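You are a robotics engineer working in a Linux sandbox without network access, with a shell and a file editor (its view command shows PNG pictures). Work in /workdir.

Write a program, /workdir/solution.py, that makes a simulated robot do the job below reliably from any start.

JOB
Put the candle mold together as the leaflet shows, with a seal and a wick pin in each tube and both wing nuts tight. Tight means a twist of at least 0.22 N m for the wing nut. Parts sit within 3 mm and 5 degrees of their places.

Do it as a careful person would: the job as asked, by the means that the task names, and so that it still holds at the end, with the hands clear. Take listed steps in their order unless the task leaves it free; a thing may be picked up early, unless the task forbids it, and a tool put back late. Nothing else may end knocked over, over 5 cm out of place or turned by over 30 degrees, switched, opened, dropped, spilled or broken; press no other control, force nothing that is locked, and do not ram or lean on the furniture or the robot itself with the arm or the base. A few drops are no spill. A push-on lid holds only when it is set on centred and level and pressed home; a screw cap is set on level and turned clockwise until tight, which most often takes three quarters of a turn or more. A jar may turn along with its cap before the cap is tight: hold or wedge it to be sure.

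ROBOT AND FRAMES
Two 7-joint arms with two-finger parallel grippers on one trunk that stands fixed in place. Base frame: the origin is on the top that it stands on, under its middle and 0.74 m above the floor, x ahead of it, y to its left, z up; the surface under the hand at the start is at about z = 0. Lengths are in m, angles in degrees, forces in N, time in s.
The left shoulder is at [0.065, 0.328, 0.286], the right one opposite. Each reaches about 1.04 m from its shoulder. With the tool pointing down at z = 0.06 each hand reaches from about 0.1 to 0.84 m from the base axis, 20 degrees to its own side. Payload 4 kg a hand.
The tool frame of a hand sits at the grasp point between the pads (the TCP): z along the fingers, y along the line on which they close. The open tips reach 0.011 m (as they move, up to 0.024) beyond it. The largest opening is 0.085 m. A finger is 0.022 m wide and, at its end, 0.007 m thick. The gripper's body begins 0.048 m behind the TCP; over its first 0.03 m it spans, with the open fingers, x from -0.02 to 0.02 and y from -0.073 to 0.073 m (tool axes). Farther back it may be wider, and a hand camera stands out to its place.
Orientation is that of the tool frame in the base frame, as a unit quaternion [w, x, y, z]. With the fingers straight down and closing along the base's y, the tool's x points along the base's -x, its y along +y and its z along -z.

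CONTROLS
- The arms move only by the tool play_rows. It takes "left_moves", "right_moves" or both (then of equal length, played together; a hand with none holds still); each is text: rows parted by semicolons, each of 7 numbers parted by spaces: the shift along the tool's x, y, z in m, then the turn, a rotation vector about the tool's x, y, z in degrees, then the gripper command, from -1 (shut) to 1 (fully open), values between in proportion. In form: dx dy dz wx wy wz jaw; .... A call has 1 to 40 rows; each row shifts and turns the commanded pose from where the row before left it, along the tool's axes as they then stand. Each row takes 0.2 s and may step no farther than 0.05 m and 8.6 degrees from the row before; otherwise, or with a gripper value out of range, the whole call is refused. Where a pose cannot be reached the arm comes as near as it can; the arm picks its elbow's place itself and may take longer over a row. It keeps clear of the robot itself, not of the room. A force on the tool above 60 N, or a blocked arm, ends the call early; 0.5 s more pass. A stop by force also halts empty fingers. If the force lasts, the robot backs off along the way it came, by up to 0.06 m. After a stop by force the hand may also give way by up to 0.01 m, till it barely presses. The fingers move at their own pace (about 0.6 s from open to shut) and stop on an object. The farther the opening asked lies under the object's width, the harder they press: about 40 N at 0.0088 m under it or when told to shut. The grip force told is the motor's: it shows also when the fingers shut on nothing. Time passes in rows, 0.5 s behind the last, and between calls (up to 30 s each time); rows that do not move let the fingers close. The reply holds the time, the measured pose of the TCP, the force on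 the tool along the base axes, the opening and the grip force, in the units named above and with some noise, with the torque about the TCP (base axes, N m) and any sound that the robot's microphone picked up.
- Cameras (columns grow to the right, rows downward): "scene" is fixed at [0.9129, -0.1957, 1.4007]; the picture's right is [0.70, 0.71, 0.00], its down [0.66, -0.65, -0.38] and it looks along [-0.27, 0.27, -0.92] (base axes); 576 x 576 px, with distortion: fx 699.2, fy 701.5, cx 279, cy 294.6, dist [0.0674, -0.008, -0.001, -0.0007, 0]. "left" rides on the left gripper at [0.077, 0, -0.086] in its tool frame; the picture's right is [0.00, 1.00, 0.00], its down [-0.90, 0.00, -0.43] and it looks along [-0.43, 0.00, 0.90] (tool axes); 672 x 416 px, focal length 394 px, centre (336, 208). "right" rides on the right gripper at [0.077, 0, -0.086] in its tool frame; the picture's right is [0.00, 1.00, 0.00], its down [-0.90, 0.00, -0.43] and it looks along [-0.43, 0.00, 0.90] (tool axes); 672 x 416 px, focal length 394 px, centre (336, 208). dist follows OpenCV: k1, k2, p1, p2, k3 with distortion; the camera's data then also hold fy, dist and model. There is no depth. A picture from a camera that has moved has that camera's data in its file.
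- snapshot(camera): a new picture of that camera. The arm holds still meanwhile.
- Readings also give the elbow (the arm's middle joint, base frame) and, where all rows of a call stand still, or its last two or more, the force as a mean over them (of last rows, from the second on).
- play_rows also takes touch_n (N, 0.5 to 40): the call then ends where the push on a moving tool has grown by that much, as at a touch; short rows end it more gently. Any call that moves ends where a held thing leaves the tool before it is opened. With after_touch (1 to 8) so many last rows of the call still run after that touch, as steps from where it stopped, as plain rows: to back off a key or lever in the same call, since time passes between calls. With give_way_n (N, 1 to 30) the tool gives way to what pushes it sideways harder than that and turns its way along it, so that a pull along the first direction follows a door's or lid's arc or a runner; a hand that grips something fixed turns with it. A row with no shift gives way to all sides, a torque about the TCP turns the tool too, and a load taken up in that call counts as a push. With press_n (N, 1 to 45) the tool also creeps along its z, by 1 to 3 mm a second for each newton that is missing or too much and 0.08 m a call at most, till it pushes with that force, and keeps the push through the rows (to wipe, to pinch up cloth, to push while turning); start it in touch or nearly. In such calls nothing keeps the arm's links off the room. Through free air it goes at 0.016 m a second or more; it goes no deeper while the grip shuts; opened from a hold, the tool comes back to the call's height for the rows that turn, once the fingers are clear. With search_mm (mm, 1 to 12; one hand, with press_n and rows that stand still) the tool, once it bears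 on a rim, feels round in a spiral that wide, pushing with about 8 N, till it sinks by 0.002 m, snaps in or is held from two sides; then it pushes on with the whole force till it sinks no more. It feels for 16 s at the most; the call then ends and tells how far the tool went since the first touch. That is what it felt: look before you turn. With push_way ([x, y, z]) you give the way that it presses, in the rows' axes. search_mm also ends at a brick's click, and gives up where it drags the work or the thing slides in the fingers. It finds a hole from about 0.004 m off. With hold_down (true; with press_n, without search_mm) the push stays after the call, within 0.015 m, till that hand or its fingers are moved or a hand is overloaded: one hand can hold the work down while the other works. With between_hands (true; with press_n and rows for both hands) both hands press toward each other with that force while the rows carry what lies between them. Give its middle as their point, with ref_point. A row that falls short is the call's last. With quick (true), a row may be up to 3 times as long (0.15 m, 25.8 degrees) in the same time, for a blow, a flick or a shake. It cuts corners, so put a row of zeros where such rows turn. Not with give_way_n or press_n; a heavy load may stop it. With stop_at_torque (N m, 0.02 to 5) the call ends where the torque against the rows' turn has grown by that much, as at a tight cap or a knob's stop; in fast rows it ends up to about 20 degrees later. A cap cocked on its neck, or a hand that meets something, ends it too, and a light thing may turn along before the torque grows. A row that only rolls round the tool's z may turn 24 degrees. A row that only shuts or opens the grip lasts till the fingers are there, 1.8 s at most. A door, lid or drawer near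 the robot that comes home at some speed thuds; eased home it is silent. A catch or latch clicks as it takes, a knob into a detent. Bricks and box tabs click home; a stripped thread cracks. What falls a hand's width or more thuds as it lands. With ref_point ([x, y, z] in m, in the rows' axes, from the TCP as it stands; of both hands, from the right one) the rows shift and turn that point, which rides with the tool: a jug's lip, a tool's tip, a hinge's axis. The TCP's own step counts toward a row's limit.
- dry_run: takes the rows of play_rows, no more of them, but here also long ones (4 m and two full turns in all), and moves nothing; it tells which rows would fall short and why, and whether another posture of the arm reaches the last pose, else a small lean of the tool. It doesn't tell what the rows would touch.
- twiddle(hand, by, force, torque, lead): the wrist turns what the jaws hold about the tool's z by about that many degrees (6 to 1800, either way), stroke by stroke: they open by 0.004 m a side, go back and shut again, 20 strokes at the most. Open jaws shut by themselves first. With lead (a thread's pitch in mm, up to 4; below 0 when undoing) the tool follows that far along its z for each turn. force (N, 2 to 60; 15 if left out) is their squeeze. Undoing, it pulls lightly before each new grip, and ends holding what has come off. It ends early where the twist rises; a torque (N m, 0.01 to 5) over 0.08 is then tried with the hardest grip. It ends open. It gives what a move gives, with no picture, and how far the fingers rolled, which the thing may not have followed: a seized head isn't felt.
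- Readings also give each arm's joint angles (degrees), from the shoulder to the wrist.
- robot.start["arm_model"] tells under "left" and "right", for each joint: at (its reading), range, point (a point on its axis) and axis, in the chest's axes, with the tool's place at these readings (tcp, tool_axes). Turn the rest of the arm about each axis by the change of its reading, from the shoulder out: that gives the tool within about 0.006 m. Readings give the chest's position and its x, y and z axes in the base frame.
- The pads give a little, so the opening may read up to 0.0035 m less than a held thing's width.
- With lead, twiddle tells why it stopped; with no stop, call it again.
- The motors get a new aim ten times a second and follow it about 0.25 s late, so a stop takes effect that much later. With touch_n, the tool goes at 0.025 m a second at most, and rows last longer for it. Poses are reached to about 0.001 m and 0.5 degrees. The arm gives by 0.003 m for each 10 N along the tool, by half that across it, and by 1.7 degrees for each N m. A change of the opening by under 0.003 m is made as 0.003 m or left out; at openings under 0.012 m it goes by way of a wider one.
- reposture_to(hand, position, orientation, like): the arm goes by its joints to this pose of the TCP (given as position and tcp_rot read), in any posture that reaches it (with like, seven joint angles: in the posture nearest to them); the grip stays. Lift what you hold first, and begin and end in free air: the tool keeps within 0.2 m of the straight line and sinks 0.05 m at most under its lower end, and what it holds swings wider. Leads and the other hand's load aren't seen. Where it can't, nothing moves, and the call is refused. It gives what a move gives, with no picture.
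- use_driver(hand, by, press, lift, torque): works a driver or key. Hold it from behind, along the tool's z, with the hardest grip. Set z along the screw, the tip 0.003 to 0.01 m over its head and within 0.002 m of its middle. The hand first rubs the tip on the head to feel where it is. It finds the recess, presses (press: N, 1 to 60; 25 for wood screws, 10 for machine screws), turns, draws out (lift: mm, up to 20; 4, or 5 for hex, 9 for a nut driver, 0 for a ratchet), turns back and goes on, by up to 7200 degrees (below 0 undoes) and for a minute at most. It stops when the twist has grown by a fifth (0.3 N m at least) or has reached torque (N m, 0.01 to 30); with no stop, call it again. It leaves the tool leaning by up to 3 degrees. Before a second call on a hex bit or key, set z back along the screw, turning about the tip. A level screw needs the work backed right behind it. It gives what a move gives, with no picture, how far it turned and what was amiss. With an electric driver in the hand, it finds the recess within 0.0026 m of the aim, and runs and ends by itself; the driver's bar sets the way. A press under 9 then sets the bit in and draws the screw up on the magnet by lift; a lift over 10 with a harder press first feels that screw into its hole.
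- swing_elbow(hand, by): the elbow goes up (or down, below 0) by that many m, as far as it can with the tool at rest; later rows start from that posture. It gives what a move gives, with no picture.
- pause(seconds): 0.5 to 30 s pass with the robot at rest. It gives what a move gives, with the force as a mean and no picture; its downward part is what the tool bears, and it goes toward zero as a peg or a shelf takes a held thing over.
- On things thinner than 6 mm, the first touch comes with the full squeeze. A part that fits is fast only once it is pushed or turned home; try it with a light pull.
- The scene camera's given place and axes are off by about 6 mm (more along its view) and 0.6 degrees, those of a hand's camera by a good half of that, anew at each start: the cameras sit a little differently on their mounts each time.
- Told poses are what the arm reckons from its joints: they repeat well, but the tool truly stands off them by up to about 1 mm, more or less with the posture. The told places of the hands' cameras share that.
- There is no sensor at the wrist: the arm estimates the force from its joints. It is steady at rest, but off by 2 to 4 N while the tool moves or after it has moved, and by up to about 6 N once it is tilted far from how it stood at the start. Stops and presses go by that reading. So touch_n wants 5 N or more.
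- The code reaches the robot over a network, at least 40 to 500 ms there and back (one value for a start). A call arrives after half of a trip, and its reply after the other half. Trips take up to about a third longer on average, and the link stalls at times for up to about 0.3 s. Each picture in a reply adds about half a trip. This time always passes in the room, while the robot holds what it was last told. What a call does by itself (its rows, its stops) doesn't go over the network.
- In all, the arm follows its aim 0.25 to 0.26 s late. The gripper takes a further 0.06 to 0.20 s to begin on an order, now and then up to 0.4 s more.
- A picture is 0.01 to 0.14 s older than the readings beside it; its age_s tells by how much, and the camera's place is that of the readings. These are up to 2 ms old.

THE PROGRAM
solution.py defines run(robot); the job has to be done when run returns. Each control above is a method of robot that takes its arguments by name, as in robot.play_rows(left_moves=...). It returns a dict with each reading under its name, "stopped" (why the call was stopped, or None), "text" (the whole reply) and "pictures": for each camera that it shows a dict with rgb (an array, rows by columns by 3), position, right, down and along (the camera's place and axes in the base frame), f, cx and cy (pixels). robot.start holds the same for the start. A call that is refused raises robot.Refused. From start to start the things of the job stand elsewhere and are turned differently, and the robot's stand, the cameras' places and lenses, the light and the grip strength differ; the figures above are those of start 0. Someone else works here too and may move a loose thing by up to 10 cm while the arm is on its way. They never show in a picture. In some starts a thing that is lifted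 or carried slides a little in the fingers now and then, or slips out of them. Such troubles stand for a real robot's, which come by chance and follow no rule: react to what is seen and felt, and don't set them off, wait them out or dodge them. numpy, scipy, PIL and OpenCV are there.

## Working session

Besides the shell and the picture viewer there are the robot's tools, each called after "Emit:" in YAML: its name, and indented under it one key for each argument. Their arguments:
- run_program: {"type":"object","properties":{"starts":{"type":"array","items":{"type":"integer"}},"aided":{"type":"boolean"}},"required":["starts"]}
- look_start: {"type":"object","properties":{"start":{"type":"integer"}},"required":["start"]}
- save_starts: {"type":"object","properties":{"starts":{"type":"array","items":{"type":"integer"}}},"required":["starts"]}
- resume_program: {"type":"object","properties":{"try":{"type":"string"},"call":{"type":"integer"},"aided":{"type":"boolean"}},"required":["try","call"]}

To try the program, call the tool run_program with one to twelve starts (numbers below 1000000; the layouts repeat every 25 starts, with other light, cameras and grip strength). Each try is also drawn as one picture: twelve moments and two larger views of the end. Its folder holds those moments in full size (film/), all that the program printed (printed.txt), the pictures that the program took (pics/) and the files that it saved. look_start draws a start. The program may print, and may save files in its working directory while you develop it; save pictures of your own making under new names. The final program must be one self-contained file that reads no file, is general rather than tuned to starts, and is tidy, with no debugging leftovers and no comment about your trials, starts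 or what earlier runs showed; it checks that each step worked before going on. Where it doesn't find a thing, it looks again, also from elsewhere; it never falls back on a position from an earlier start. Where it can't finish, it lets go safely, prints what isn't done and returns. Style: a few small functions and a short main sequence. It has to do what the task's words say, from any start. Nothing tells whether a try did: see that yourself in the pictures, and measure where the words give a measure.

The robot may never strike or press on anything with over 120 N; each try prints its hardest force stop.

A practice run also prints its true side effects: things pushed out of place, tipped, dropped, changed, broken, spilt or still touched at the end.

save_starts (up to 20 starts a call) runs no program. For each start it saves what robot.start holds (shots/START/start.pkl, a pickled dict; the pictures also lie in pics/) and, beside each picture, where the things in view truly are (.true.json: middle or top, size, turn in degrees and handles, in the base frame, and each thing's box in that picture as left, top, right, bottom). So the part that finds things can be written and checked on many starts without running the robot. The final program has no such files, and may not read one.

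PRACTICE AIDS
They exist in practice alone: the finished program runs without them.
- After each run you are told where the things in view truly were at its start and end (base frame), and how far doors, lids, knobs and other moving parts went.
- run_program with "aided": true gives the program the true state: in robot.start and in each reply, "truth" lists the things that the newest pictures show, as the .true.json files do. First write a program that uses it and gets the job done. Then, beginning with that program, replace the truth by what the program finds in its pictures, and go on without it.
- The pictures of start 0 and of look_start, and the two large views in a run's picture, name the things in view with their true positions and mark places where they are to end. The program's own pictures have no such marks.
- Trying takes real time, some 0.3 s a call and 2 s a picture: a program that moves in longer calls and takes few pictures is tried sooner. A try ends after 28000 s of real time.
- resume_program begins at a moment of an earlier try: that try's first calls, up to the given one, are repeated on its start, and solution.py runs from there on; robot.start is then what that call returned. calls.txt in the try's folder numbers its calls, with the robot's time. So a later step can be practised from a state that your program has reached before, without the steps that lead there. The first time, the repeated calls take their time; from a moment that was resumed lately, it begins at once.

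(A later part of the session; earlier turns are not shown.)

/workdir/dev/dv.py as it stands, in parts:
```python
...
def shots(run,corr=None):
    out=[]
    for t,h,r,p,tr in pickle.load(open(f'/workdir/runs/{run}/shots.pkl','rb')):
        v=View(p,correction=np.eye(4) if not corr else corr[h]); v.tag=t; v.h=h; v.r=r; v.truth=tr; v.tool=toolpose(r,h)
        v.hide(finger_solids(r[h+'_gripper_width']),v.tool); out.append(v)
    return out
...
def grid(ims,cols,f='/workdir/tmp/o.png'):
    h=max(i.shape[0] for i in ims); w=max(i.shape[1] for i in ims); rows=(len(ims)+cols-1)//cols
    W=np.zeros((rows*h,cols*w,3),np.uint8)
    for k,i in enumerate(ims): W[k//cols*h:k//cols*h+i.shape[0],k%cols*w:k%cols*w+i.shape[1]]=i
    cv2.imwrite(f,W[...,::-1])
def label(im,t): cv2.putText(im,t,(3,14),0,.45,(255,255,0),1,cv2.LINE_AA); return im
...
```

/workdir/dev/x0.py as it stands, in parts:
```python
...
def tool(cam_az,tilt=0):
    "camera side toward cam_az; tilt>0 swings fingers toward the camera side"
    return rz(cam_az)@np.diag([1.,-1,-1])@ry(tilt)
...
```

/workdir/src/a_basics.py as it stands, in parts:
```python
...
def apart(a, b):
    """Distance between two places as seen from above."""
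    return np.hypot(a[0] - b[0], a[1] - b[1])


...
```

Emit:
run_program:
  starts: [0]
  aided: true

```text
start 0: the program ran to its end; ended at 113 s after 83 calls; force stops 0; side effects: none; picture: runs/009_start0/film.png
truly, at the start (base frame, m): mold tube middle [0.356, 0.04, 0.059], turned 52.0 degrees; rubber seal middle [0.437, -0.082, 0.018], turned 9.0 degrees; wick pin middle [0.424, -0.01, 0.077], turned 52.0 degrees; mold tube middle [0.226, -0.064, 0.059], turned -116.0 degrees; rubber seal middle [0.328, -0.023, 0.018], turned -26.0 degrees; wick pin middle [0.376, -0.076, 0.077], turned 52.0 degrees; mold tube middle [0.742, 0.578, 0.05], turned 23.0 degrees; rubber seal middle [0.751, 0.129, 0.009], turned -163.0 degrees; wick pin middle [0.686, 0.33, 0.077], turned 52.0 degrees; mold tube middle [0.738, 0.474, 0.059], turned -59.0 degrees; rubber seal middle [0.614, 0.523, 0.014], turned 70.0 degrees; wick pin middle [0.734, 0.392, 0.077], turned 52.0 degrees; pouring pan middle [0.602, 0.121, 0.025], turned 52.0 degrees; fiber washer middle [0.362, -0.148, 0.021], turned 52.0 degrees; fiber washer middle [0.803, 0.422, 0.021], turned 52.0 degrees; wing nut middle [0.287, -0.194, 0.007], turned 175.0 degrees
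truly, at the end (base frame, m): mold tube middle [0.459, 0.124, 0.076], turned -38.0 degrees; wick pin middle [0.463, 0.124, 0.091], turned 53.0 degrees; mold tube middle [0.226, -0.064, 0.059], turned -116.0 degrees; rubber seal middle [0.329, -0.023, 0.018], turned -26.0 degrees; wick pin middle [0.376, -0.076, 0.077], turned 52.0 degrees; mold tube middle [0.742, 0.578, 0.05], turned 23.0 degrees; rubber seal middle [0.751, 0.129, 0.009], turned -163.0 degrees; wick pin middle [0.686, 0.33, 0.077], turned 52.0 degrees; mold tube middle [0.739, 0.474, 0.059], turned -59.0 degrees; rubber seal middle [0.614, 0.523, 0.014], turned 70.0 degrees; wick pin middle [0.734, 0.393, 0.077], turned 52.0 degrees; pouring pan middle [0.602, 0.122, 0.025], turned 52.0 degrees; fiber washer middle [0.362, -0.148, 0.021], turned 52.0 degrees; fiber washer middle [0.803, 0.422, 0.021], turned 52.0 degrees; wing nut middle [0.287, -0.194, 0.007], turned 175.0 degrees; wing nut middle [0.706, 0.409, 0.015], turned 49.0 degrees
0.002]
left_wrist_force: [-0.1, 0.0, -0.1]
left_mean force: [-0.04, -0.05, -0.04]
left_torque: [0.08, 0.02, 0.13]
left_gripper_width: 0.0853
left_grasp_force: 0.1
left_joint angles: [-20.7, 24.9, 10.4, 61.3, -4.0, 94.0, 120.0]
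left_elbow: [0.2251, 0.3979, 0.667]
right_position: [0.4606, 0.1237, 0.123]
right_tcp_rot: [0.004, 0.944, -0.329, 0.0]
right_wrist_force: [-6.1, -4.2, 19.4]
right_mean force: [-5.93, -3.98, 18.45]
right_torque: [-0.41, 0.01, 0.05]
right_gripper_width: 0.04
right_grasp_force: 39.7
right_joint angles: [44.0, 50.1, -9.6, 64.0, 8.1, 66.9, -91.9]
right_elbow: [0.295, -0.11, 0.5572]
right joints allow a turn about the tool's z of: [110.0, -300.0]
chest position: [0.0, -0.0, 0.2858]
chest axes: [[1.0, 0.0, 0.0003], [0.0, 1.0, 0.0001], [-0.0003, -0.0001, 1.0]]
press30 right 109.1 [0.4611, 0.1246, 0.1163] err [ 0.6  1.6 -6.7] [-0.3 -0.   0.1] F [-4.9, -6.1, 27.3] T [-0.54, 0.49, 0.21] w 0.04 39.7 q [44.1, 50.7, -9.5, 63.9, 8.1, 66.6, -91.8] e [0.297, -0.1079, 0.5529] None
time_s: 109.1
left_position: [0.4996, 0.5497, 0.3804]
left_tcp_rot: [0.002, -0.706, 0.708, 0.002]
left_wrist_force: [0.0, -0.1, 0.0]
left_mean force: [-0.03, -0.06, -0.06]
left_torque: [0.1, 0.03, 0.11]
left_gripper_width: 0.0853
left_grasp_force: 0.0
left_joint angles: [-20.7, 24.9, 10.4, 61.3, -4.0, 94.0, 120.0]
left_elbow: [0.2251, 0.3979, 0.667]
right_position: [0.4611, 0.1246, 0.1163]
right_tcp_rot: [0.005, 0.944, -0.329, -0.002]
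right_wrist_force: [-4.9, -6.1, 27.3]
right_mean force: [-5.22, -5.72, 24.82]
right_torque: [-0.54, 0.49, 0.21]
right_gripper_width: 0.04
right_grasp_force: 39.7
right_joint angles: [44.1, 50.7, -9.5, 63.9, 8.1, 66.6, -91.8]
right_elbow: [0.297, -0.1079, 0.5529]
right joints allow a turn about the tool's z of: [120.0, -300.0]
chest position: [0.0, -0.0, 0.2858]
chest axes: [[1.0, 0.0, 0.0004], [0.0, 1.0, 0.0001], [-0.0004, -0.0001, 1.0]]
held 0.2838374562077708 p [-0.8  0.6 97.9] tilt 179.7 toward -41 yaw 52.1 -> p [ 0.4  0.3 97.9] tilt 179.1 toward -170 yaw 52.1
grip right 111.3 [0.4624, 0.126, 0.1189] err [ 1.9  3.  -4.1] [-0.4  0.  -0. ] F [1.3, 0.4, 2.4] T [0.04, -0.05, 0.0] w 0.0595 0.2 q [44.2, 50.9, -9.4, 63.0, 8.0, 67.4, -91.7] e [0.2971, -0.1071, 0.552] None
go right 112.6 [0.4595, 0.1227, 0.1878] err [ -2.9  -3.3 -21.1] [0.5 0.2 0.1] F [0.7, -1.8, -0.3] T [0.22, 0.02, 0.07] w 0.06 0.0 q [44.4, 46.3, -9.4, 59.1, 7.1, 75.3, -91.0] e [0.2808, -0.1218, 0.5771] None
tube p [-85.3  -1.2  17.3] tilt 0.3 toward 126 yaw 0.0 0.7716979405709675
```

```bash
cd /workdir && grep -vE '^(left_|right_|right joints|chest|time_s)' runs/009_start0/printed.txt | sed 's/ q \[.*\] e \[[^]]*\]//' | cut -c1-220; sed -n '/^go right.*touch/,+22p' runs/009_start0/printed.txt | head -30
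```

```text
go right 1.2 [0.3758, -0.0147, 0.3603] err [-0.1 -0.4  0.3] [-0.1  0.   0. ] F [2.1, -0.5, -0.7] T [0.12, 0.34, 0.12] w 0.0853 0.0 None
go left 2.0 [0.4108, 0.3549, 0.3799] err [-0.5 -0.4 -0.1] [ 0.1 -0.1  0. ] F [0.2, 2.3, -0.3] T [-0.33, 0.25, -0.04] w 0.0853 0.0 None
repost right 10.4 [0.4205, -0.2494, 0.38] err [0.5 0.6 0. ] [ 0.   0.1 -0.2] F [-0.1, 0.0, 0.7] T [-0.19, 0.24, 0.07] w 0.0853 0.1 None
repost left 17.2 [0.4997, 0.5496, 0.3803] err [-0.3 -0.4  0.3] [ 0.  -0.3  0.2] F [0.2, 0.5, 0.2] T [0.08, 0.02, 0.1] w 0.0853 0.1 None
go right 20.4 [0.4364, -0.0822, 0.1895] err [-0.6 -0.2 -0.5] [-0.3 -0.3  0.2] F [0.3, -0.3, 1.3] T [-0.17, 0.11, 0.1] w 0.052 0.0 None
found seal p [436.7 -81.6   8.9] tilt 0.0 toward -26 yaw 0.0 0.9995838512073864
go right 21.9 [0.4375, -0.082, 0.0702] err [ 0.8 -0.4 -0.1] [0.1 0.1 0.3] F [-0.5, -0.7, -0.4] T [-0.06, 0.13, 0.11] w 0.052 0.0 None
go right 23.2 [0.4366, -0.0816, 0.0403] err [-0.1  0.   0. ] [ 0.1  0.1 -0.2] F [0.7, -1.0, 1.3] T [-0.04, 0.22, 0.02] w 0.052 0.1 None
grip right 24.4 [0.4369, -0.0818, 0.0418] err [ 0.2 -0.2  1.5] [ 0.1  0.1 -0.2] F [0.7, -0.7, 3.6] T [-0.14, 0.27, 0.01] w 0.028 39.6 None
go right 25.9 [0.4374, -0.0816, 0.0811] err [ 0.5  0.2 -0.7] [0. 0. 0.] F [0.6, -0.4, 0.0] T [-0.04, 0.18, 0.05] w 0.028 39.6 None
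go right 27.3 [0.4359, -0.0814, 0.1905] err [-1.5  0.2  0.5] [ 0.  -0.  -0.1] F [0.2, -1.2, -0.6] T [0.19, 0.03, 0.08] w 0.028 40.1 None
held 0.5756433004991407 p [-0.3  0.1 32.9] tilt 179.8 toward -64 yaw -37.8 -> p [-0.4 -0.1 34.4] tilt 179.3 toward -168 yaw -37.8
go right 29.7 [0.4587, 0.1235, 0.1894] err [ 1.2  0.2 -0.6] [ 0.1 -0.2  0.1] F [0.8, -1.4, 0.8] T [0.19, 0.21, 0.05] w 0.028 39.6 None
go right 31.0 [0.4575, 0.1231, 0.0999] err [-0.  -0.2 -0.1] [-0.2  0.1  0.2] F [-1.1, 0.5, 1.2] T [-0.1, -0.17, 0.13] w 0.028 39.7 None
base p [511.1 192.2   8.9] tilt 0.0 toward -67 yaw 52.3 0.8869778869778869
go right 32.1 [0.4589, 0.1231, 0.0803] err [ 0.6 -0.1  0.1] [-0.2  0.1 -0.3] F [0.2, -0.7, 0.4] T [-0.05, 0.04, 0.12] w 0.028 40.6 None
go right 33.1 [0.458, 0.1231, 0.065] err [-0.3 -0.1 -0.2] [ 0.2 -0.2  0.2] F [-1.4, -1.2, -0.4] T [0.13, -0.1, 0.1] w 0.028 39.8 None
go right 34.9 [0.4586, 0.1239, 0.0581] err [ 0.3  0.7 10.9] [ 0.2 -0.1  0.1] F [-1.3, -0.1, -0.1] T [0.01, -0.06, 0.11] w 0.028 38.9 stopped in row 4 (right hand): the force on the tool changed by as much as was asked; t
stopped in row 4 (right hand): the force on the tool changed by as much as was asked; the commanded pose now lies on the row's line, as far along as the tool got
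T p [458.3 123.2  55.2] tilt 180.0 toward -83 yaw 7.0
still right 36.1 [0.4582, 0.1234, 0.0581] err [-0.4 -0.5  0. ] [0.1 0.1 0.1] F [0.3, 1.1, 0.0] T [0.03, -0.07, 0.11] w 0.028 39.8 None
press10 right 38.0 [0.4582, 0.1237, 0.058] err [-0.4 -0.2 -0.1] [-0.1  0.3 -0.3] F [-3.1, -2.1, 8.8] T [-0.06, -0.13, 0.09] w 0.028 39.5 None
press20 right 39.8 [0.4582, 0.1237, 0.058] err [-0.4 -0.2 -0.1] [-0.   0.3 -0.5] F [-4.7, -4.7, 20.4] T [-0.35, 0.09, 0.1] w 0.028 39.5 None
press30 right 41.7 [0.4582, 0.1238, 0.0579] err [-0.4 -0.1 -0.2] [-0.   0.5 -0.5] F [-7.4, -7.8, 28.9] T [-0.2, 0.06, 0.17] w 0.0285 39.7 None
go right 43.4 [0.4577, 0.1237, 0.0581] err [-0.5 -0.1 -7.8] [-0.   0.1 -0. ] F [-5.5, -5.3, 18.2] T [0.1, -0.06, 0.19] w 0.028 40.1 None
pull right 44.6 [0.4578, 0.1238, 0.058] err [-0.4  0.  -7.9] [-0.   0.2 -0. ] F [-5.3, -5.0, 19.3] T [-0.3, 0.05, 0.04] w 0.028 39.4 None
go right 46.0 [0.4574, 0.1232, 0.058] err [-0.9 -0.  10.8] [ 0.2  0.5 -0.1] F [-2.8, -1.9, 2.3] T [0.08, -0.18, 0.13] w 0.028 39.7 stopped in row 2 (right hand): the force on the tool changed by as much as was asked; the
press right 47.8 [0.4576, 0.1234, 0.0579] err [ 0.2  0.2 -0.1] [-0.2 -0.2 -0.1] F [-8.6, -9.8, 25.0] T [-0.03, 0.05, 0.12] w 0.0285 40.0 None
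grip right 49.5 [0.4575, 0.1232, 0.0579] err [ 0.1  0.  -0.1] [-0.2 -0.2 -0.1] F [-0.8, -0.7, 1.0] T [0.06, -0.04, 0.1] w 0.046 0.0 None
go right 50.5 [0.4579, 0.123, 0.103] err [  0.4  -0.2 -14.9] [-0.   0.   0.1] F [0.0, 0.4, -0.2] T [-0.11, 0.18, 0.04] w 0.046 0.1 None
seal p [-86.   -1.   16.2] tilt 1.2 toward 90 yaw 0.0 0.8194935762170535
go right 53.5 [0.4241, -0.0095, 0.2201] err [0.1 0.5 0.1] [-0.1 -0.3  0.2] F [0.4, 0.2, 0.8] T [0.01, 0.08, 0.06] w 0.0352 0.0 None
found wick pin p [424.7  -8.8   9. ] tilt 0.0 toward 89 yaw -0.0 0.7381791962310672
go right 54.8 [0.4249, -0.009, 0.1831] err [ 0.2 -0.2 -0.6] [-0.2  0.1 -0.2] F [-1.6, -0.3, 1.5] T [-0.15, -0.11, 0.08] w 0.0352 0.1 None
go right 56.0 [0.4247, -0.0078, 0.1543] err [-0.   1.   0.6] [ 0.1 -0.  -0.1] F [0.5, -0.4, 0.5] T [0.04, 0.3, 0.11] w 0.0352 0.1 None
grip right 57.2 [0.4244, -0.0082, 0.1544] err [-0.3  0.6  0.7] [ 0.1  0.1 -0.1] F [0.1, -0.8, 1.0] T [-0.09, 0.35, 0.12] w 0.0132 40.3 None
go right 58.9 [0.4245, -0.0082, 0.1947] err [0.1 0.  0.3] [0. 0. 0.] F [-0.8, 0.0, -1.7] T [-0.06, 0.1, -0.05] w 0.0132 39.7 None
go right 60.5 [0.4241, -0.0084, 0.3298] err [-0.4 -0.2 -0.2] [ 0.1 -0.   0. ] F [1.0, 0.5, 0.4] T [-0.04, 0.27, 0.16] w 0.0132 40.0 None
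held 0.9530164930555556 p [  0.4   0.7 145.4] tilt 179.8 toward -64 yaw -37.9 -> p [  1.6   0.4 145.2] tilt 179.6 toward -155 yaw -37.9
go right 62.5 [0.4585, 0.1232, 0.2093] err [ 1.  -0.1 -0.7] [-0.1  0.   0.4] F [1.3, 0.8, 0.8] T [-0.32, 0.28, 0.09] w 0.0127 39.6 None
held 0.940146484375 p [  1.6   0.4 145.2] tilt 179.6 toward -155 yaw -37.9 -> p [  0.2   0.5 145.4] tilt 179.8 toward -63 yaw -37.9
T p [459.4 124.  170.4] tilt 180.0 toward -128 yaw -38.0
go right 63.6 [0.4591, 0.1239, 0.2058] err [-0.3 -0.1  0.4] [-0.1  0.  -0.1] F [0.1, 0.1, 0.7] T [-0.17, 0.08, 0.15] w 0.0127 39.6 None
go right 64.6 [0.4593, 0.124, 0.1927] err [-0.1 -0.   0.3] [-0.1  0.   0. ] F [0.4, -0.8, 1.2] T [0.02, 0.11, 0.11] w 0.0127 39.4 None
go right 67.2 [0.4597, 0.1241, 0.1684] err [0.3 0.1 6. ] [ 0.3  0.  -0.1] F [0.1, -0.5, 2.0] T [-0.03, 0.16, 0.03] w 0.0127 40.0 stopped in row 7 (right hand): the force on the tool changed by as much as was asked; the c
stopped in row 7 (right hand): the force on the tool changed by as much as was asked; the commanded pose now lies on the row's line, as far along as the tool got
still right 68.4 [0.4596, 0.1241, 0.1684] err [-0.1  0.   0. ] [0. 0. 0.] F [0.2, -0.5, 1.8] T [-0.02, 0.16, 0.04] w 0.0127 40.2 None
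press10 right 70.5 [0.46, 0.1246, 0.1684] err [0.3 0.5 0. ] [0. 0. 0.] F [-0.9, -1.8, 10.2] T [-0.19, 0.3, 0.04] w 0.0132 39.9 None
press15 right 72.3 [0.4603, 0.1255, 0.1684] err [0.6 1.4 0. ] [ 0.1  0.1 -0. ] F [-0.9, -2.0, 15.0] T [-0.27, 0.35, 0.05] w 0.0132 39.7 None
press20 right 74.2 [0.4605, 0.126, 0.1683] err [ 0.8  1.9 -0.1] [ 0.4  0.1 -0. ] F [-0.4, -1.7, 19.5] T [-0.31, 0.45, 0.04] w 0.0132 39.6 None
press30 right 76.0 [0.4617, 0.1264, 0.1574] err [  2.    2.3 -11. ] [ 0.4  0.2 -0. ] F [-0.2, -3.0, 22.4] T [-0.39, 0.39, 0.09] w 0.0132 40.1 None
held 0.09985075173554597 p [  0.2   0.5 145.4] tilt 179.8 toward -63 yaw -37.9 -> p [  1.6   0.2 145.7] tilt 179.7 toward -145 yaw -37.9
grip right 78.6 [0.461, 0.1253, 0.1571] err [  1.3   1.2 -11.3] [-0.2  0.2 -0. ] F [1.3, 0.2, 0.8] T [-0.2, 0.17, 0.05] w 0.0348 0.0 None
go right 79.7 [0.4597, 0.1231, 0.2013] err [ -1.3  -2.2 -15.8] [ 0.2 -0.5  0. ] F [0.0, -0.6, -0.4] T [-0.01, 0.07, 0.05] w 0.0348 0.1 None
pin p [-84.3  -0.8  16.8] tilt 1.4 toward 94 yaw 0.0 0.08897104842762929
go right 83.3 [0.3563, 0.0405, 0.2199] err [ 0.3  0.5 -0.1] [-0.1  0.2 -0.2] F [1.3, -1.0, 1.0] T [0.14, 0.18, -0.01] w 0.06 0.1 None
found tube p [356.1  40.9   8.5] tilt 0.0 toward -79 yaw 0.0 0.8349905946315863
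go right 84.8 [0.3555, 0.041, 0.1356] err [-0.6  0.1 -0.6] [-0.1 -0.1  0.4] F [0.6, -1.2, 0.7] T [0.13, 0.14, 0.05] w 0.06 0.0 None
go right 86.1 [0.356, 0.0411, 0.1061] err [-0.1  0.2 -0.1] [ 0.1 -0.1 -0.1] F [1.1, -0.4, 1.3] T [-0.02, 0.31, 0.19] w 0.06 0.0 None
grip right 87.8 [0.3561, 0.041, 0.1063] err [-0.   0.1  0.1] [ 0.1 -0.1 -0.1] F [0.9, -0.3, 1.3] T [-0.04, 0.29, 0.18] w 0.04 39.4 None
go right 89.5 [0.3568, 0.0408, 0.1469] err [ 0.7 -0.2  0.6] [-0.1  0.1  0.2] F [0.0, -1.1, 1.2] T [0.18, 0.07, 0.0] w 0.04 39.6 None
go right 91.1 [0.3573, 0.0408, 0.2906] err [0.5 0.  0.6] [ 0.1 -0.1 -0.2] F [-0.4, -0.6, -0.5] T [0.07, -0.08, -0.02] w 0.04 39.7 None
held 0.8834434919125211 p [ 0.1  0.2 97.8] tilt 179.9 toward -154 yaw 52.1 -> p [-0.5 -0.2 97.4] tilt 179.8 toward -70 yaw 52.1
go right 94.4 [0.4574, 0.1237, 0.2902] err [-0.1  0.4  0.2] [-0.  -0.1 -0.2] F [-0.6, -1.3, 1.7] T [0.1, -0.04, 0.08] w 0.04 39.4 None
held 0.7292679046329699 p [-0.5 -0.2 97.4] tilt 179.8 toward -70 yaw 52.1 -> p [-0.8  0.6 97.9] tilt 179.7 toward -41 yaw 52.1
T p [460.2 123.5 126. ] tilt 180.0 toward -128 yaw -38.0
go right 95.5 [0.4604, 0.1236, 0.2754] err [ 0.2  0.1 -0.6] [ 0.  -0.3  0.3] F [0.3, -0.6, 0.3] T [-0.05, 0.18, 0.12] w 0.04 39.7 None
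go right 96.7 [0.4601, 0.1226, 0.1664] err [-0.1 -0.9  0.4] [ 0.2  0.3 -0.2] F [0.3, 0.8, 0.5] T [-0.23, 0.2, 0.14] w 0.04 39.2 None
go right 97.9 [0.4602, 0.1237, 0.1451] err [-0.   0.2 -0.9] [-0.   0.3 -0.2] F [0.7, -0.4, 0.5] T [-0.09, 0.12, 0.19] w 0.04 39.3 None
go right 100.3 [0.4605, 0.123, 0.123] err [ 0.3 -0.5  5. ] [-0.4  0.   0.3] F [-1.9, 1.0, 0.3] T [-0.11, -0.21, 0.07] w 0.04 39.9 stopped in row 6 (right hand): the force on the tool changed by as much as was asked; the 
stopped in row 6 (right hand): the force on the tool changed by as much as was asked; the commanded pose now lies on the row's line, as far along as the tool got
still right 101.5 [0.4604, 0.123, 0.123] err [-0.1  0.   0. ] [0. 0. 0.] F [-1.8, 0.9, 0.2] T [-0.11, -0.2, 0.04] w 0.04 39.5 None
press10 right 103.6 [0.4603, 0.1233, 0.123] err [-0.2  0.3  0. ] [-0.1  0.1  0.1] F [-3.9, -1.4, 9.2] T [-0.29, -0.13, 0.03] w 0.04 39.5 None
press15 right 105.4 [0.4603, 0.1234, 0.123] err [-0.2  0.4  0. ] [-0.1  0.1  0.1] F [-4.8, -2.7, 13.6] T [-0.37, -0.06, 0.05] w 0.04 40.0 None
press20 right 107.3 [0.4606, 0.1237, 0.123] err [0.1 0.7 0. ] [-0.1  0.1  0.1] F [-6.1, -4.2, 19.4] T [-0.41, 0.01, 0.05] w 0.04 39.7 None
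press30 right 109.1 [0.4611, 0.1246, 0.1163] err [ 0.6  1.6 -6.7] [-0.3 -0.   0.1] F [-4.9, -6.1, 27.3] T [-0.54, 0.49, 0.21] w 0.04 39.7 None
held 0.2838374562077708 p [-0.8  0.6 97.9] tilt 179.7 toward -41 yaw 52.1 -> p [ 0.4  0.3 97.9] tilt 179.1 toward -170 yaw 52.1
grip right 111.3 [0.4624, 0.126, 0.1189] err [ 1.9  3.  -4.1] [-0.4  0.  -0. ] F [1.3, 0.4, 2.4] T [0.04, -0.05, 0.0] w 0.0595 0.2 None
go right 112.6 [0.4595, 0.1227, 0.1878] err [ -2.9  -3.3 -21.1] [0.5 0.2 0.1] F [0.7, -1.8, -0.3] T [0.22, 0.02, 0.07] w 0.06 0.0 None
tube p [-85.3  -1.2  17.3] tilt 0.3 toward 126 yaw 0.0 0.7716979405709675
```

```bash
cd /workdir && python - <<'E'
import sys; sys.path.insert(0,'dev')
from dv import *
S=shots('009_start0')
grid([label(v.rgb.clip(0,255).astype(np.uint8)[60:,136:536].copy(),v.tag) for v in S],5)
print(len(S))
E
```

```text
23
```

View /workdir/tmp/o.png

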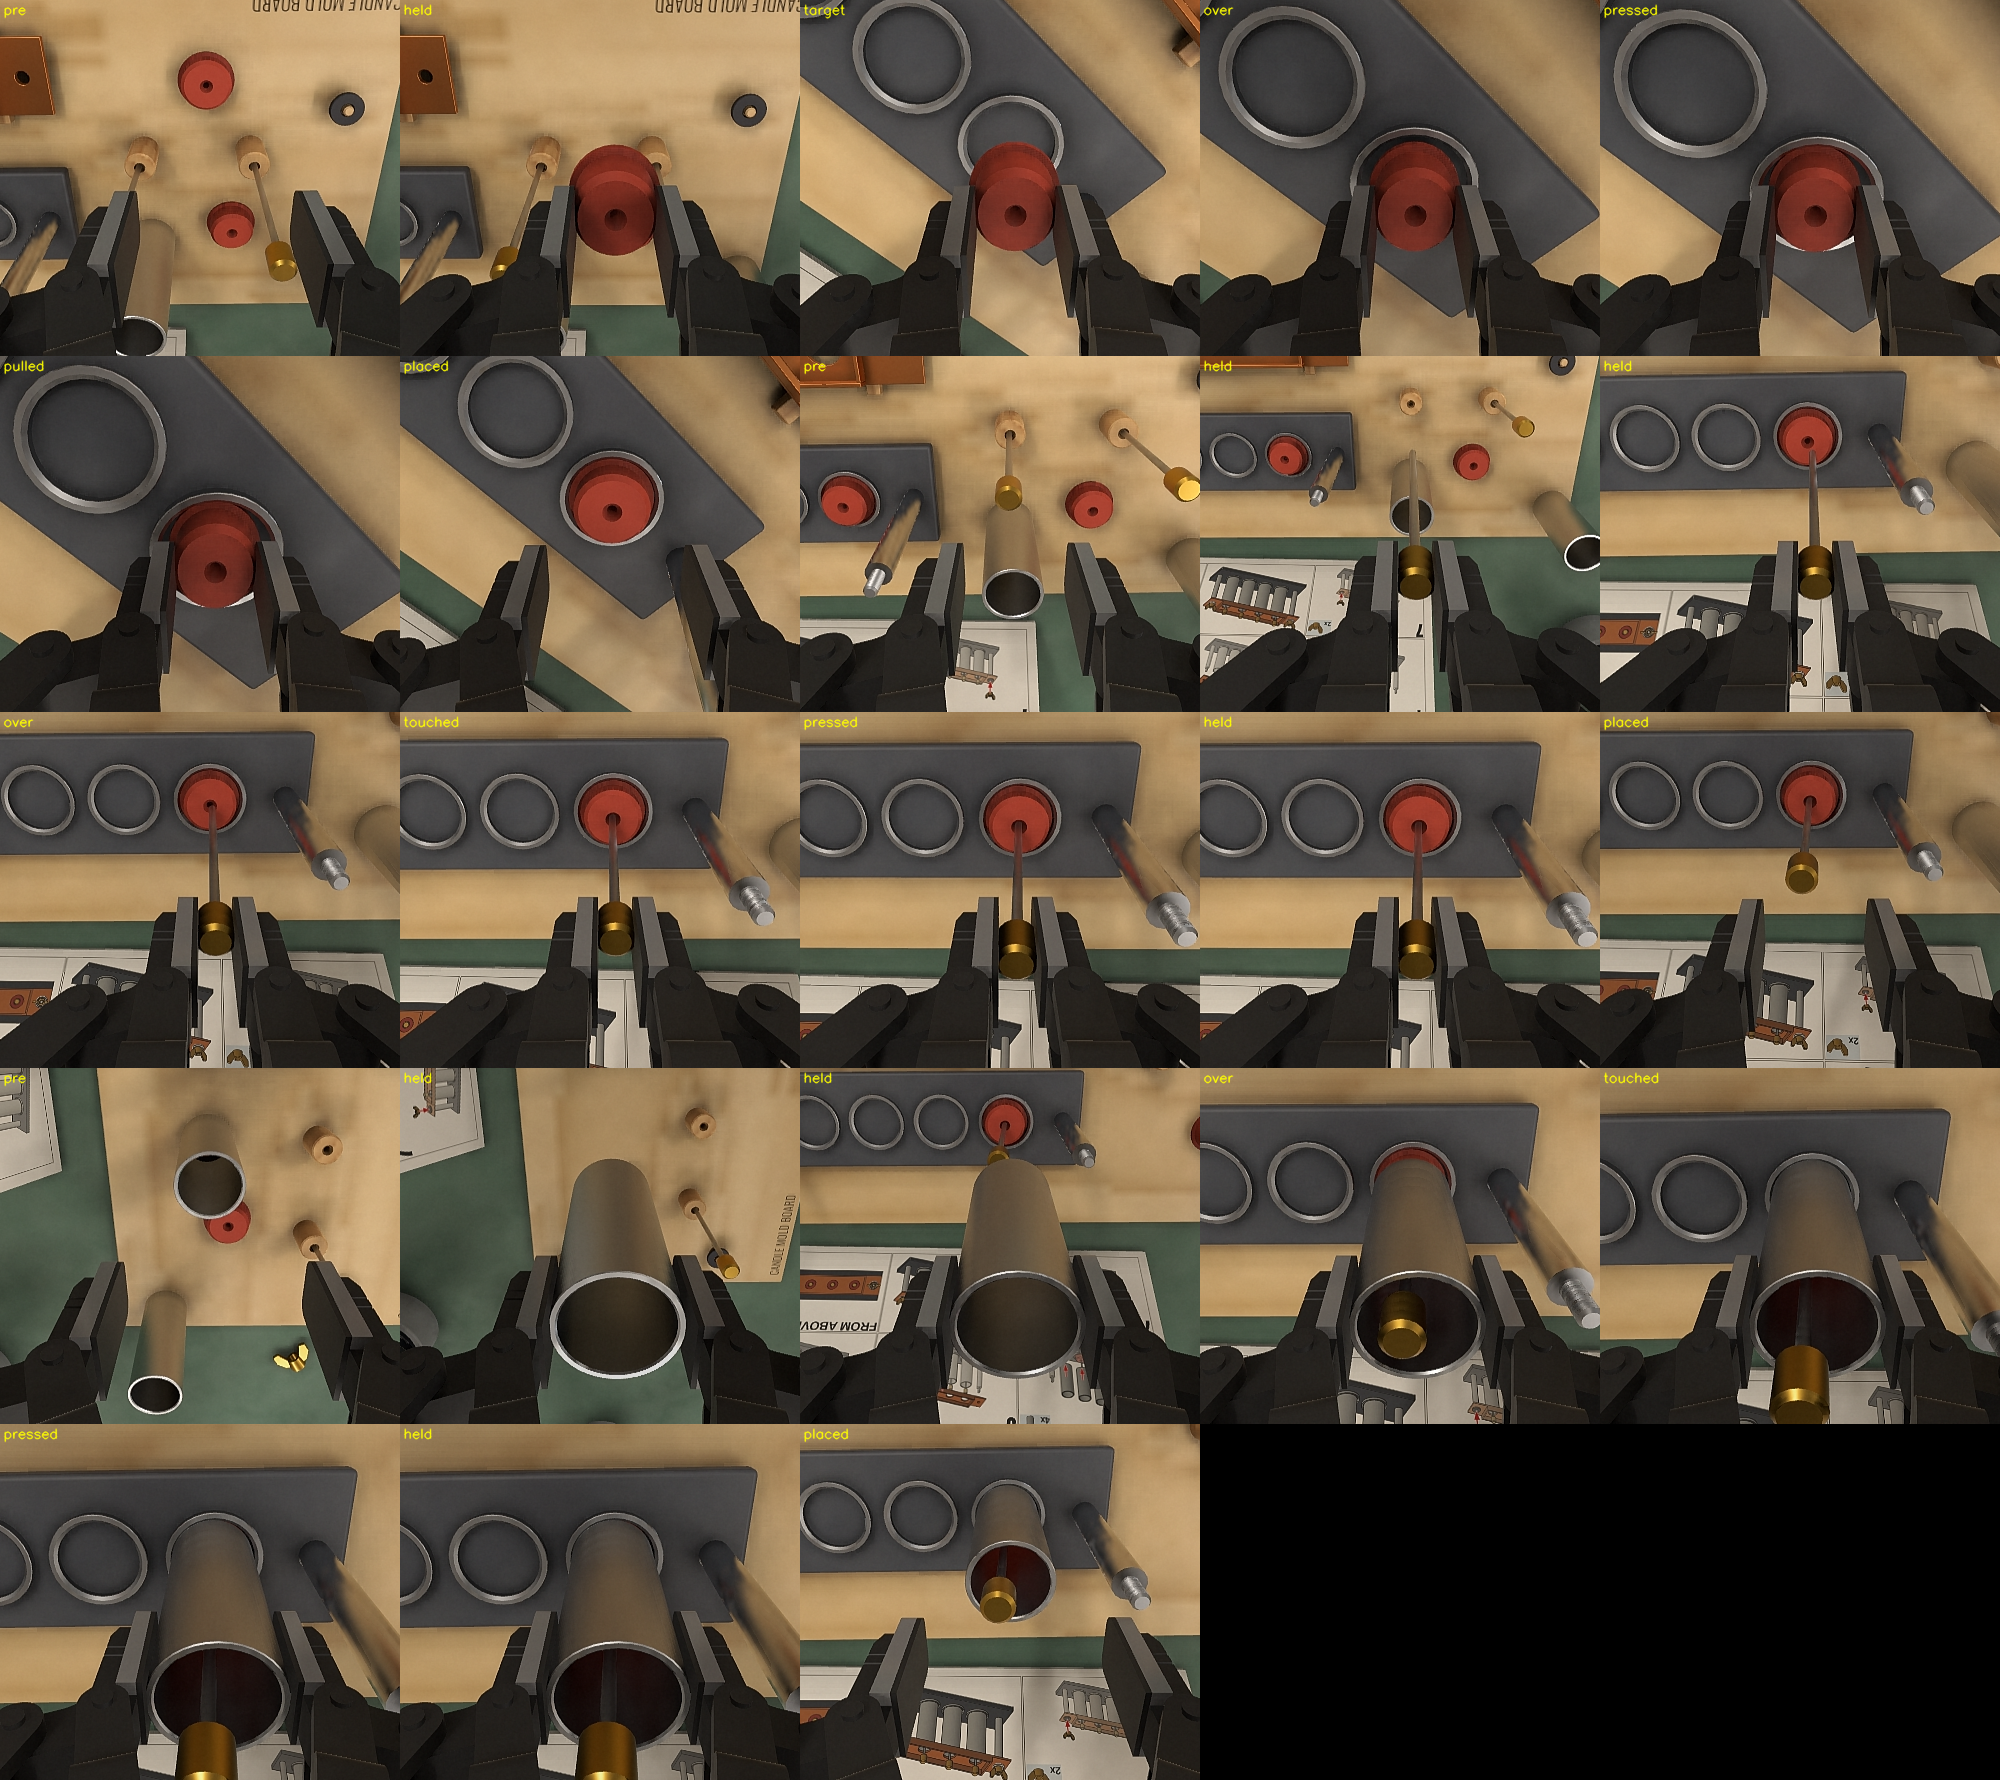

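```bash
cd /workdir && python - <<'E'
import sys; sys.path.insert(0,'dev')
from dv import *
S=shots('009_start0')
for v in S:
    print(v.tag,v.tool[:3,3])
    for t in v.truth['things'] if isinstance(v.truth,dict) else v.truth:
        if apart(t['centre'],[.4575,.1233])<0.03 or t['name'].startswith('mold b') or 'base' in t['name']: print('    ',{k:x for k,x in t.items() if k!='box'})
E
sed -n '/^go right 34.9/,+24p' runs/009_start0/printed.txt
```

```text
pre [ 0.4364 -0.0822  0.1895]
held [ 0.4359 -0.0814  0.1905]
target [0.4575 0.1231 0.0999]
     {'name': 'rubber seal', 'centre': [0.458, 0.123, 0.073], 'size': [0.04, 0.04, 0.017], 'yaw': 52.0, 'tilt': 0, 'foot_top_z': [0.064, 0.082]}
over [0.458  0.1231 0.065 ]
     {'name': 'rubber seal', 'centre': [0.458, 0.123, 0.038], 'size': [0.04, 0.04, 0.017], 'yaw': 52.0, 'tilt': 0, 'foot_top_z': [0.03, 0.047]}
pressed [0.4582 0.1238 0.0579]
     {'name': 'rubber seal', 'centre': [0.459, 0.124, 0.032], 'size': [0.04, 0.04, 0.017], 'yaw': 53.0, 'tilt': 0, 'foot_top_z': [0.023, 0.04]}
pulled [0.4578 0.1238 0.058 ]
     {'name': 'rubber seal', 'centre': [0.459, 0.124, 0.032], 'size': [0.04, 0.04, 0.017], 'yaw': 53.0, 'tilt': 0, 'foot_top_z': [0.023, 0.04]}
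placed [0.4579 0.123  0.103 ]
     {'name': 'rubber seal', 'centre': [0.458, 0.123, 0.032], 'size': [0.04, 0.04, 0.017], 'yaw': 53.0, 'tilt': 0, 'foot_top_z': [0.023, 0.04]}
pre [ 0.4241 -0.0095  0.2201]
     {'name': 'rubber seal', 'centre': [0.458, 0.123, 0.032], 'size': [0.04, 0.04, 0.017], 'yaw': 53.0, 'tilt': 0, 'foot_top_z': [0.023, 0.04]}
held [ 0.4241 -0.0084  0.3298]
     {'name': 'rubber seal', 'centre': [0.458, 0.123, 0.032], 'size': [0.04, 0.04, 0.017], 'yaw': 53.0, 'tilt': 0, 'foot_top_z': [0.023, 0.04]}
held [0.4585 0.1232 0.2093]
     {'name': 'rubber seal', 'centre': [0.458, 0.123, 0.032], 'size': [0.04, 0.04, 0.017], 'yaw': 53.0, 'tilt': 0, 'foot_top_z': [0.023, 0.04]}
     {'name': 'wick pin', 'centre': [0.458, 0.122, 0.131], 'size': [0.013, 0.013, 0.136], 'yaw': 52.0, 'tilt': 1, 'foot_top_z': [0.063, 0.2]}
over [0.4593 0.124  0.1927]
     {'name': 'rubber seal', 'centre': [0.458, 0.123, 0.032], 'size': [0.04, 0.04, 0.017], 'yaw': 53.0, 'tilt': 0, 'foot_top_z': [0.023, 0.04]}
     {'name': 'wick pin', 'centre': [0.459, 0.123, 0.115], 'size': [0.013, 0.013, 0.136], 'yaw': 52.0, 'tilt': 1, 'foot_top_z': [0.047, 0.183]}
touched [0.4596 0.1241 0.1684]
     {'name': 'rubber seal', 'centre': [0.458, 0.124, 0.032], 'size': [0.04, 0.04, 0.017], 'yaw': 53.0, 'tilt': 0, 'foot_top_z': [0.023, 0.04]}
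     {'name': 'wick pin', 'centre': [0.46, 0.124, 0.091], 'size': [0.013, 0.013, 0.136], 'yaw': 53.0, 'tilt': 1, 'foot_top_z': [0.023, 0.159]}
pressed [0.4617 0.1264 0.1574]
     {'name': 'rubber seal', 'centre': [0.459, 0.124, 0.032], 'size': [0.04, 0.04, 0.017], 'yaw': 53.0, 'tilt': 0, 'foot_top_z': [0.023, 0.04]}
     {'name': 'wick pin', 'centre': [0.461, 0.125, 0.091], 'size': [0.013, 0.013, 0.136], 'yaw': 53.0, 'tilt': 2, 'foot_top_z': [0.023, 0.159]}
held [0.4617 0.1264 0.1574]
     {'name': 'rubber seal', 'centre': [0.459, 0.124, 0.032], 'size': [0.04, 0.04, 0.017], 'yaw': 53.0, 'tilt': 0, 'foot_top_z': [0.023, 0.04]}
     {'name': 'wick pin', 'centre': [0.461, 0.125, 0.091], 'size': [0.013, 0.013, 0.136], 'yaw': 53.0, 'tilt': 2, 'foot_top_z': [0.023, 0.159]}
placed [0.4597 0.1231 0.2013]
     {'name': 'rubber seal', 'centre': [0.459, 0.124, 0.032], 'size': [0.04, 0.04, 0.017], 'yaw': 53.0, 'tilt': 0, 'foot_top_z': [0.023, 0.04]}
     {'name': 'wick pin', 'centre': [0.462, 0.124, 0.091], 'size': [0.013, 0.013, 0.136], 'yaw': 53.0, 'tilt': 3, 'foot_top_z': [0.023, 0.159]}
pre [0.3563 0.0405 0.2199]
     {'name': 'rubber seal', 'centre': [0.459, 0.124, 0.032], 'size': [0.04, 0.04, 0.017], 'yaw': 53.0, 'tilt': 0, 'foot_top_z': [0.023, 0.04]}
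     {'name': 'wick pin', 'centre': [0.462, 0.124, 0.091], 'size': [0.013, 0.013, 0.136], 'yaw': 53.0, 'tilt': 3, 'foot_top_z': [0.023, 0.159]}
held [0.3573 0.0408 0.2906]
     {'name': 'rubber seal', 'centre': [0.459, 0.124, 0.032], 'size': [0.04, 0.04, 0.017], 'yaw': 53.0, 'tilt': 0, 'foot_top_z': [0.023, 0.04]}
     {'name': 'wick pin', 'centre': [0.463, 0.124, 0.091], 'size': [0.013, 0.013, 0.136], 'yaw': 53.0, 'tilt': 3, 'foot_top_z': [0.023, 0.159]}
held [0.4574 0.1237 0.2902]
     {'name': 'mold tube', 'centre': [0.457, 0.124, 0.242], 'size': [0.04, 0.04, 0.1], 'yaw': -38.0, 'tilt': 0, 'foot_top_z': [0.192, 0.292]}
     {'name': 'rubber seal', 'centre': [0.459, 0.124, 0.032], 'size': [0.04, 0.04, 0.017], 'yaw': 53.0, 'tilt': 0, 'foot_top_z': [0.023, 0.04]}
     {'name': 'wick pin', 'centre': [0.463, 0.124, 0.091], 'size': [0.013, 0.013, 0.136], 'yaw': 53.0, 'tilt': 3, 'foot_top_z': [0.023, 0.159]}
over [0.4602 0.1237 0.1451]
     {'name': 'mold tube', 'centre': [0.46, 0.124, 0.098], 'size': [0.04, 0.04, 0.1], 'yaw': -38.0, 'tilt': 0, 'foot_top_z': [0.048, 0.148]}
     {'name': 'rubber seal', 'centre': [0.459, 0.124, 0.032], 'size': [0.04, 0.04, 0.017], 'yaw': 53.0, 'tilt': 0, 'foot_top_z': [0.023, 0.04]}
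     {'name': 'wick pin', 'centre': [0.463, 0.124, 0.091], 'size': [0.013, 0.013, 0.136], 'yaw': 53.0, 'tilt': 3, 'foot_top_z': [0.023, 0.159]}
touched [0.4604 0.123  0.123 ]
     {'name': 'mold tube', 'centre': [0.46, 0.123, 0.076], 'size': [0.04, 0.04, 0.1], 'yaw': -38.0, 'tilt': 1, 'foot_top_z': [0.026, 0.126]}
     {'name': 'rubber seal', 'centre': [0.459, 0.124, 0.032], 'size': [0.04, 0.04, 0.017], 'yaw': 53.0, 'tilt': 0, 'foot_top_z': [0.023, 0.04]}
     {'name': 'wick pin', 'centre': [0.463, 0.124, 0.091], 'size': [0.013, 0.013, 0.136], 'yaw': 53.0, 'tilt': 4, 'foot_top_z': [0.022, 0.159]}
pressed [0.4611 0.1246 0.1163]
     {'name': 'mold tube', 'centre': [0.46, 0.124, 0.076], 'size': [0.04, 0.04, 0.1], 'yaw': -38.0, 'tilt': 1, 'foot_top_z': [0.026, 0.127]}
     {'name': 'rubber seal', 'centre': [0.459, 0.124, 0.031], 'size': [0.04, 0.04, 0.017], 'yaw': 53.0, 'tilt': 0, 'foot_top_z': [0.023, 0.04]}
     {'name': 'wick pin', 'centre': [0.463, 0.124, 0.091], 'size': [0.013, 0.013, 0.136], 'yaw': 53.0, 'tilt': 4, 'foot_top_z': [0.022, 0.159]}
held [0.4611 0.1246 0.1163]
     {'name': 'mold tube', 'centre': [0.46, 0.124, 0.076], 'size': [0.04, 0.04, 0.1], 'yaw': -38.0, 'tilt': 1, 'foot_top_z': [0.026, 0.127]}
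     {'name': 'rubber seal', 'centre': [0.459, 0.124, 0.031], 'size': [0.04, 0.04, 0.017], 'yaw': 53.0, 'tilt': 0, 'foot_top_z': [0.023, 0.04]}
     {'name': 'wick pin', 'centre': [0.463, 0.124, 0.091], 'size': [0.013, 0.013, 0.136], 'yaw': 53.0, 'tilt': 4, 'foot_top_z': [0.022, 0.159]}
placed [0.4595 0.1227 0.1878]
     {'name': 'mold tube', 'centre': [0.459, 0.124, 0.076], 'size': [0.04, 0.04, 0.1], 'yaw': -38.0, 'tilt': 0, 'foot_top_z': [0.026, 0.126]}
     {'name': 'rubber seal', 'centre': [0.459, 0.124, 0.032], 'size': [0.04, 0.04, 0.017], 'yaw': 53.0, 'tilt': 0, 'foot_top_z': [0.023, 0.04]}
     {'name': 'wick pin', 'centre': [0.463, 0.124, 0.091], 'size': [0.013, 0.013, 0.136], 'yaw': 53.0, 'tilt': 4, 'foot_top_z': [0.022, 0.159]}
go right 34.9 [0.4586, 0.1239, 0.0581] err [ 0.3  0.7 10.9] [ 0.2 -0.1  0.1] F [-1.3, -0.1, -0.1] T [0.01, -0.06, 0.11] w 0.028 38.9 q [40.2, 55.0, -17.3, 68.4, 16.3, 58.8, -52.1] e [0.3259, -0.112, 0.529] stopped in row 4 (right hand): the force on the tool changed by as much as was asked; the commanded pose now lies on the row's line, as far along as the tool got
time_s: 34.9
left_position: [0.4997, 0.5497, 0.3801]
left_tcp_rot: [0.002, -0.706, 0.708, 0.002]
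left_wrist_force: [0.0, 0.4, 0.2]
left_torque: [0.11, -0.01, 0.09]
left_gripper_width: 0.0853
left_grasp_force: 0.1
left_joint angles: [-20.7, 24.9, 10.4, 61.3, -4.1, 94.0, 120.0]
left_elbow: [0.225, 0.398, 0.6671]
right_position: [0.4586, 0.1239, 0.0581]
right_tcp_rot: [-0.002, 0.998, 0.06, -0.001]
right_wrist_force: [-1.3, -0.1, -0.1]
right_torque: [0.01, -0.06, 0.11]
right_gripper_width: 0.028
right_grasp_force: 38.9
right_joint angles: [40.2, 55.0, -17.3, 68.4, 16.3, 58.8, -52.1]
right_elbow: [0.3259, -0.112, 0.529]
right joints allow a turn about the tool's z of: [160.0, -250.0]
chest position: [0.0001, -0.0, 0.2858]
chest axes: [[1.0, 0.0, 0.0], [0.0, 1.0, 0.0], [0.0, 0.0, 1.0]]
stopped in row 4 (right hand): the force on the tool changed by as much as was asked; the commanded pose now lies on the row's line, as far along as the tool got
T p [458.3 123.2  55.2] tilt 180.0 toward -83 yaw 7.0
still right 36.1 [0.4582, 0.1234, 0.0581] err [-0.4 -0.5  0. ] [0.1 0.1 0.1] F [0.3, 1.1, 0.0] T [0.03, -0.07, 0.11] w 0.028 39.8 q [40.2, 54.9, -17.3, 68.8, 16.3, 58.5, -52.2] e [0.326, -0.113, 0.5291] None
press10 right 38.0 [0.4582, 0.1237, 0.058] err [-0.4 -0.2 -0.1] [-0.1  0.3 -0.3] F [-3.1, -2.1, 8.8] T [-0.06, -0.13, 0.09] w 0.028 39.5 q [40.4, 54.9, -17.2, 68.6, 16.5, 58.6, -52.0] e [0.3249, -0.1121, 0.529] None
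```

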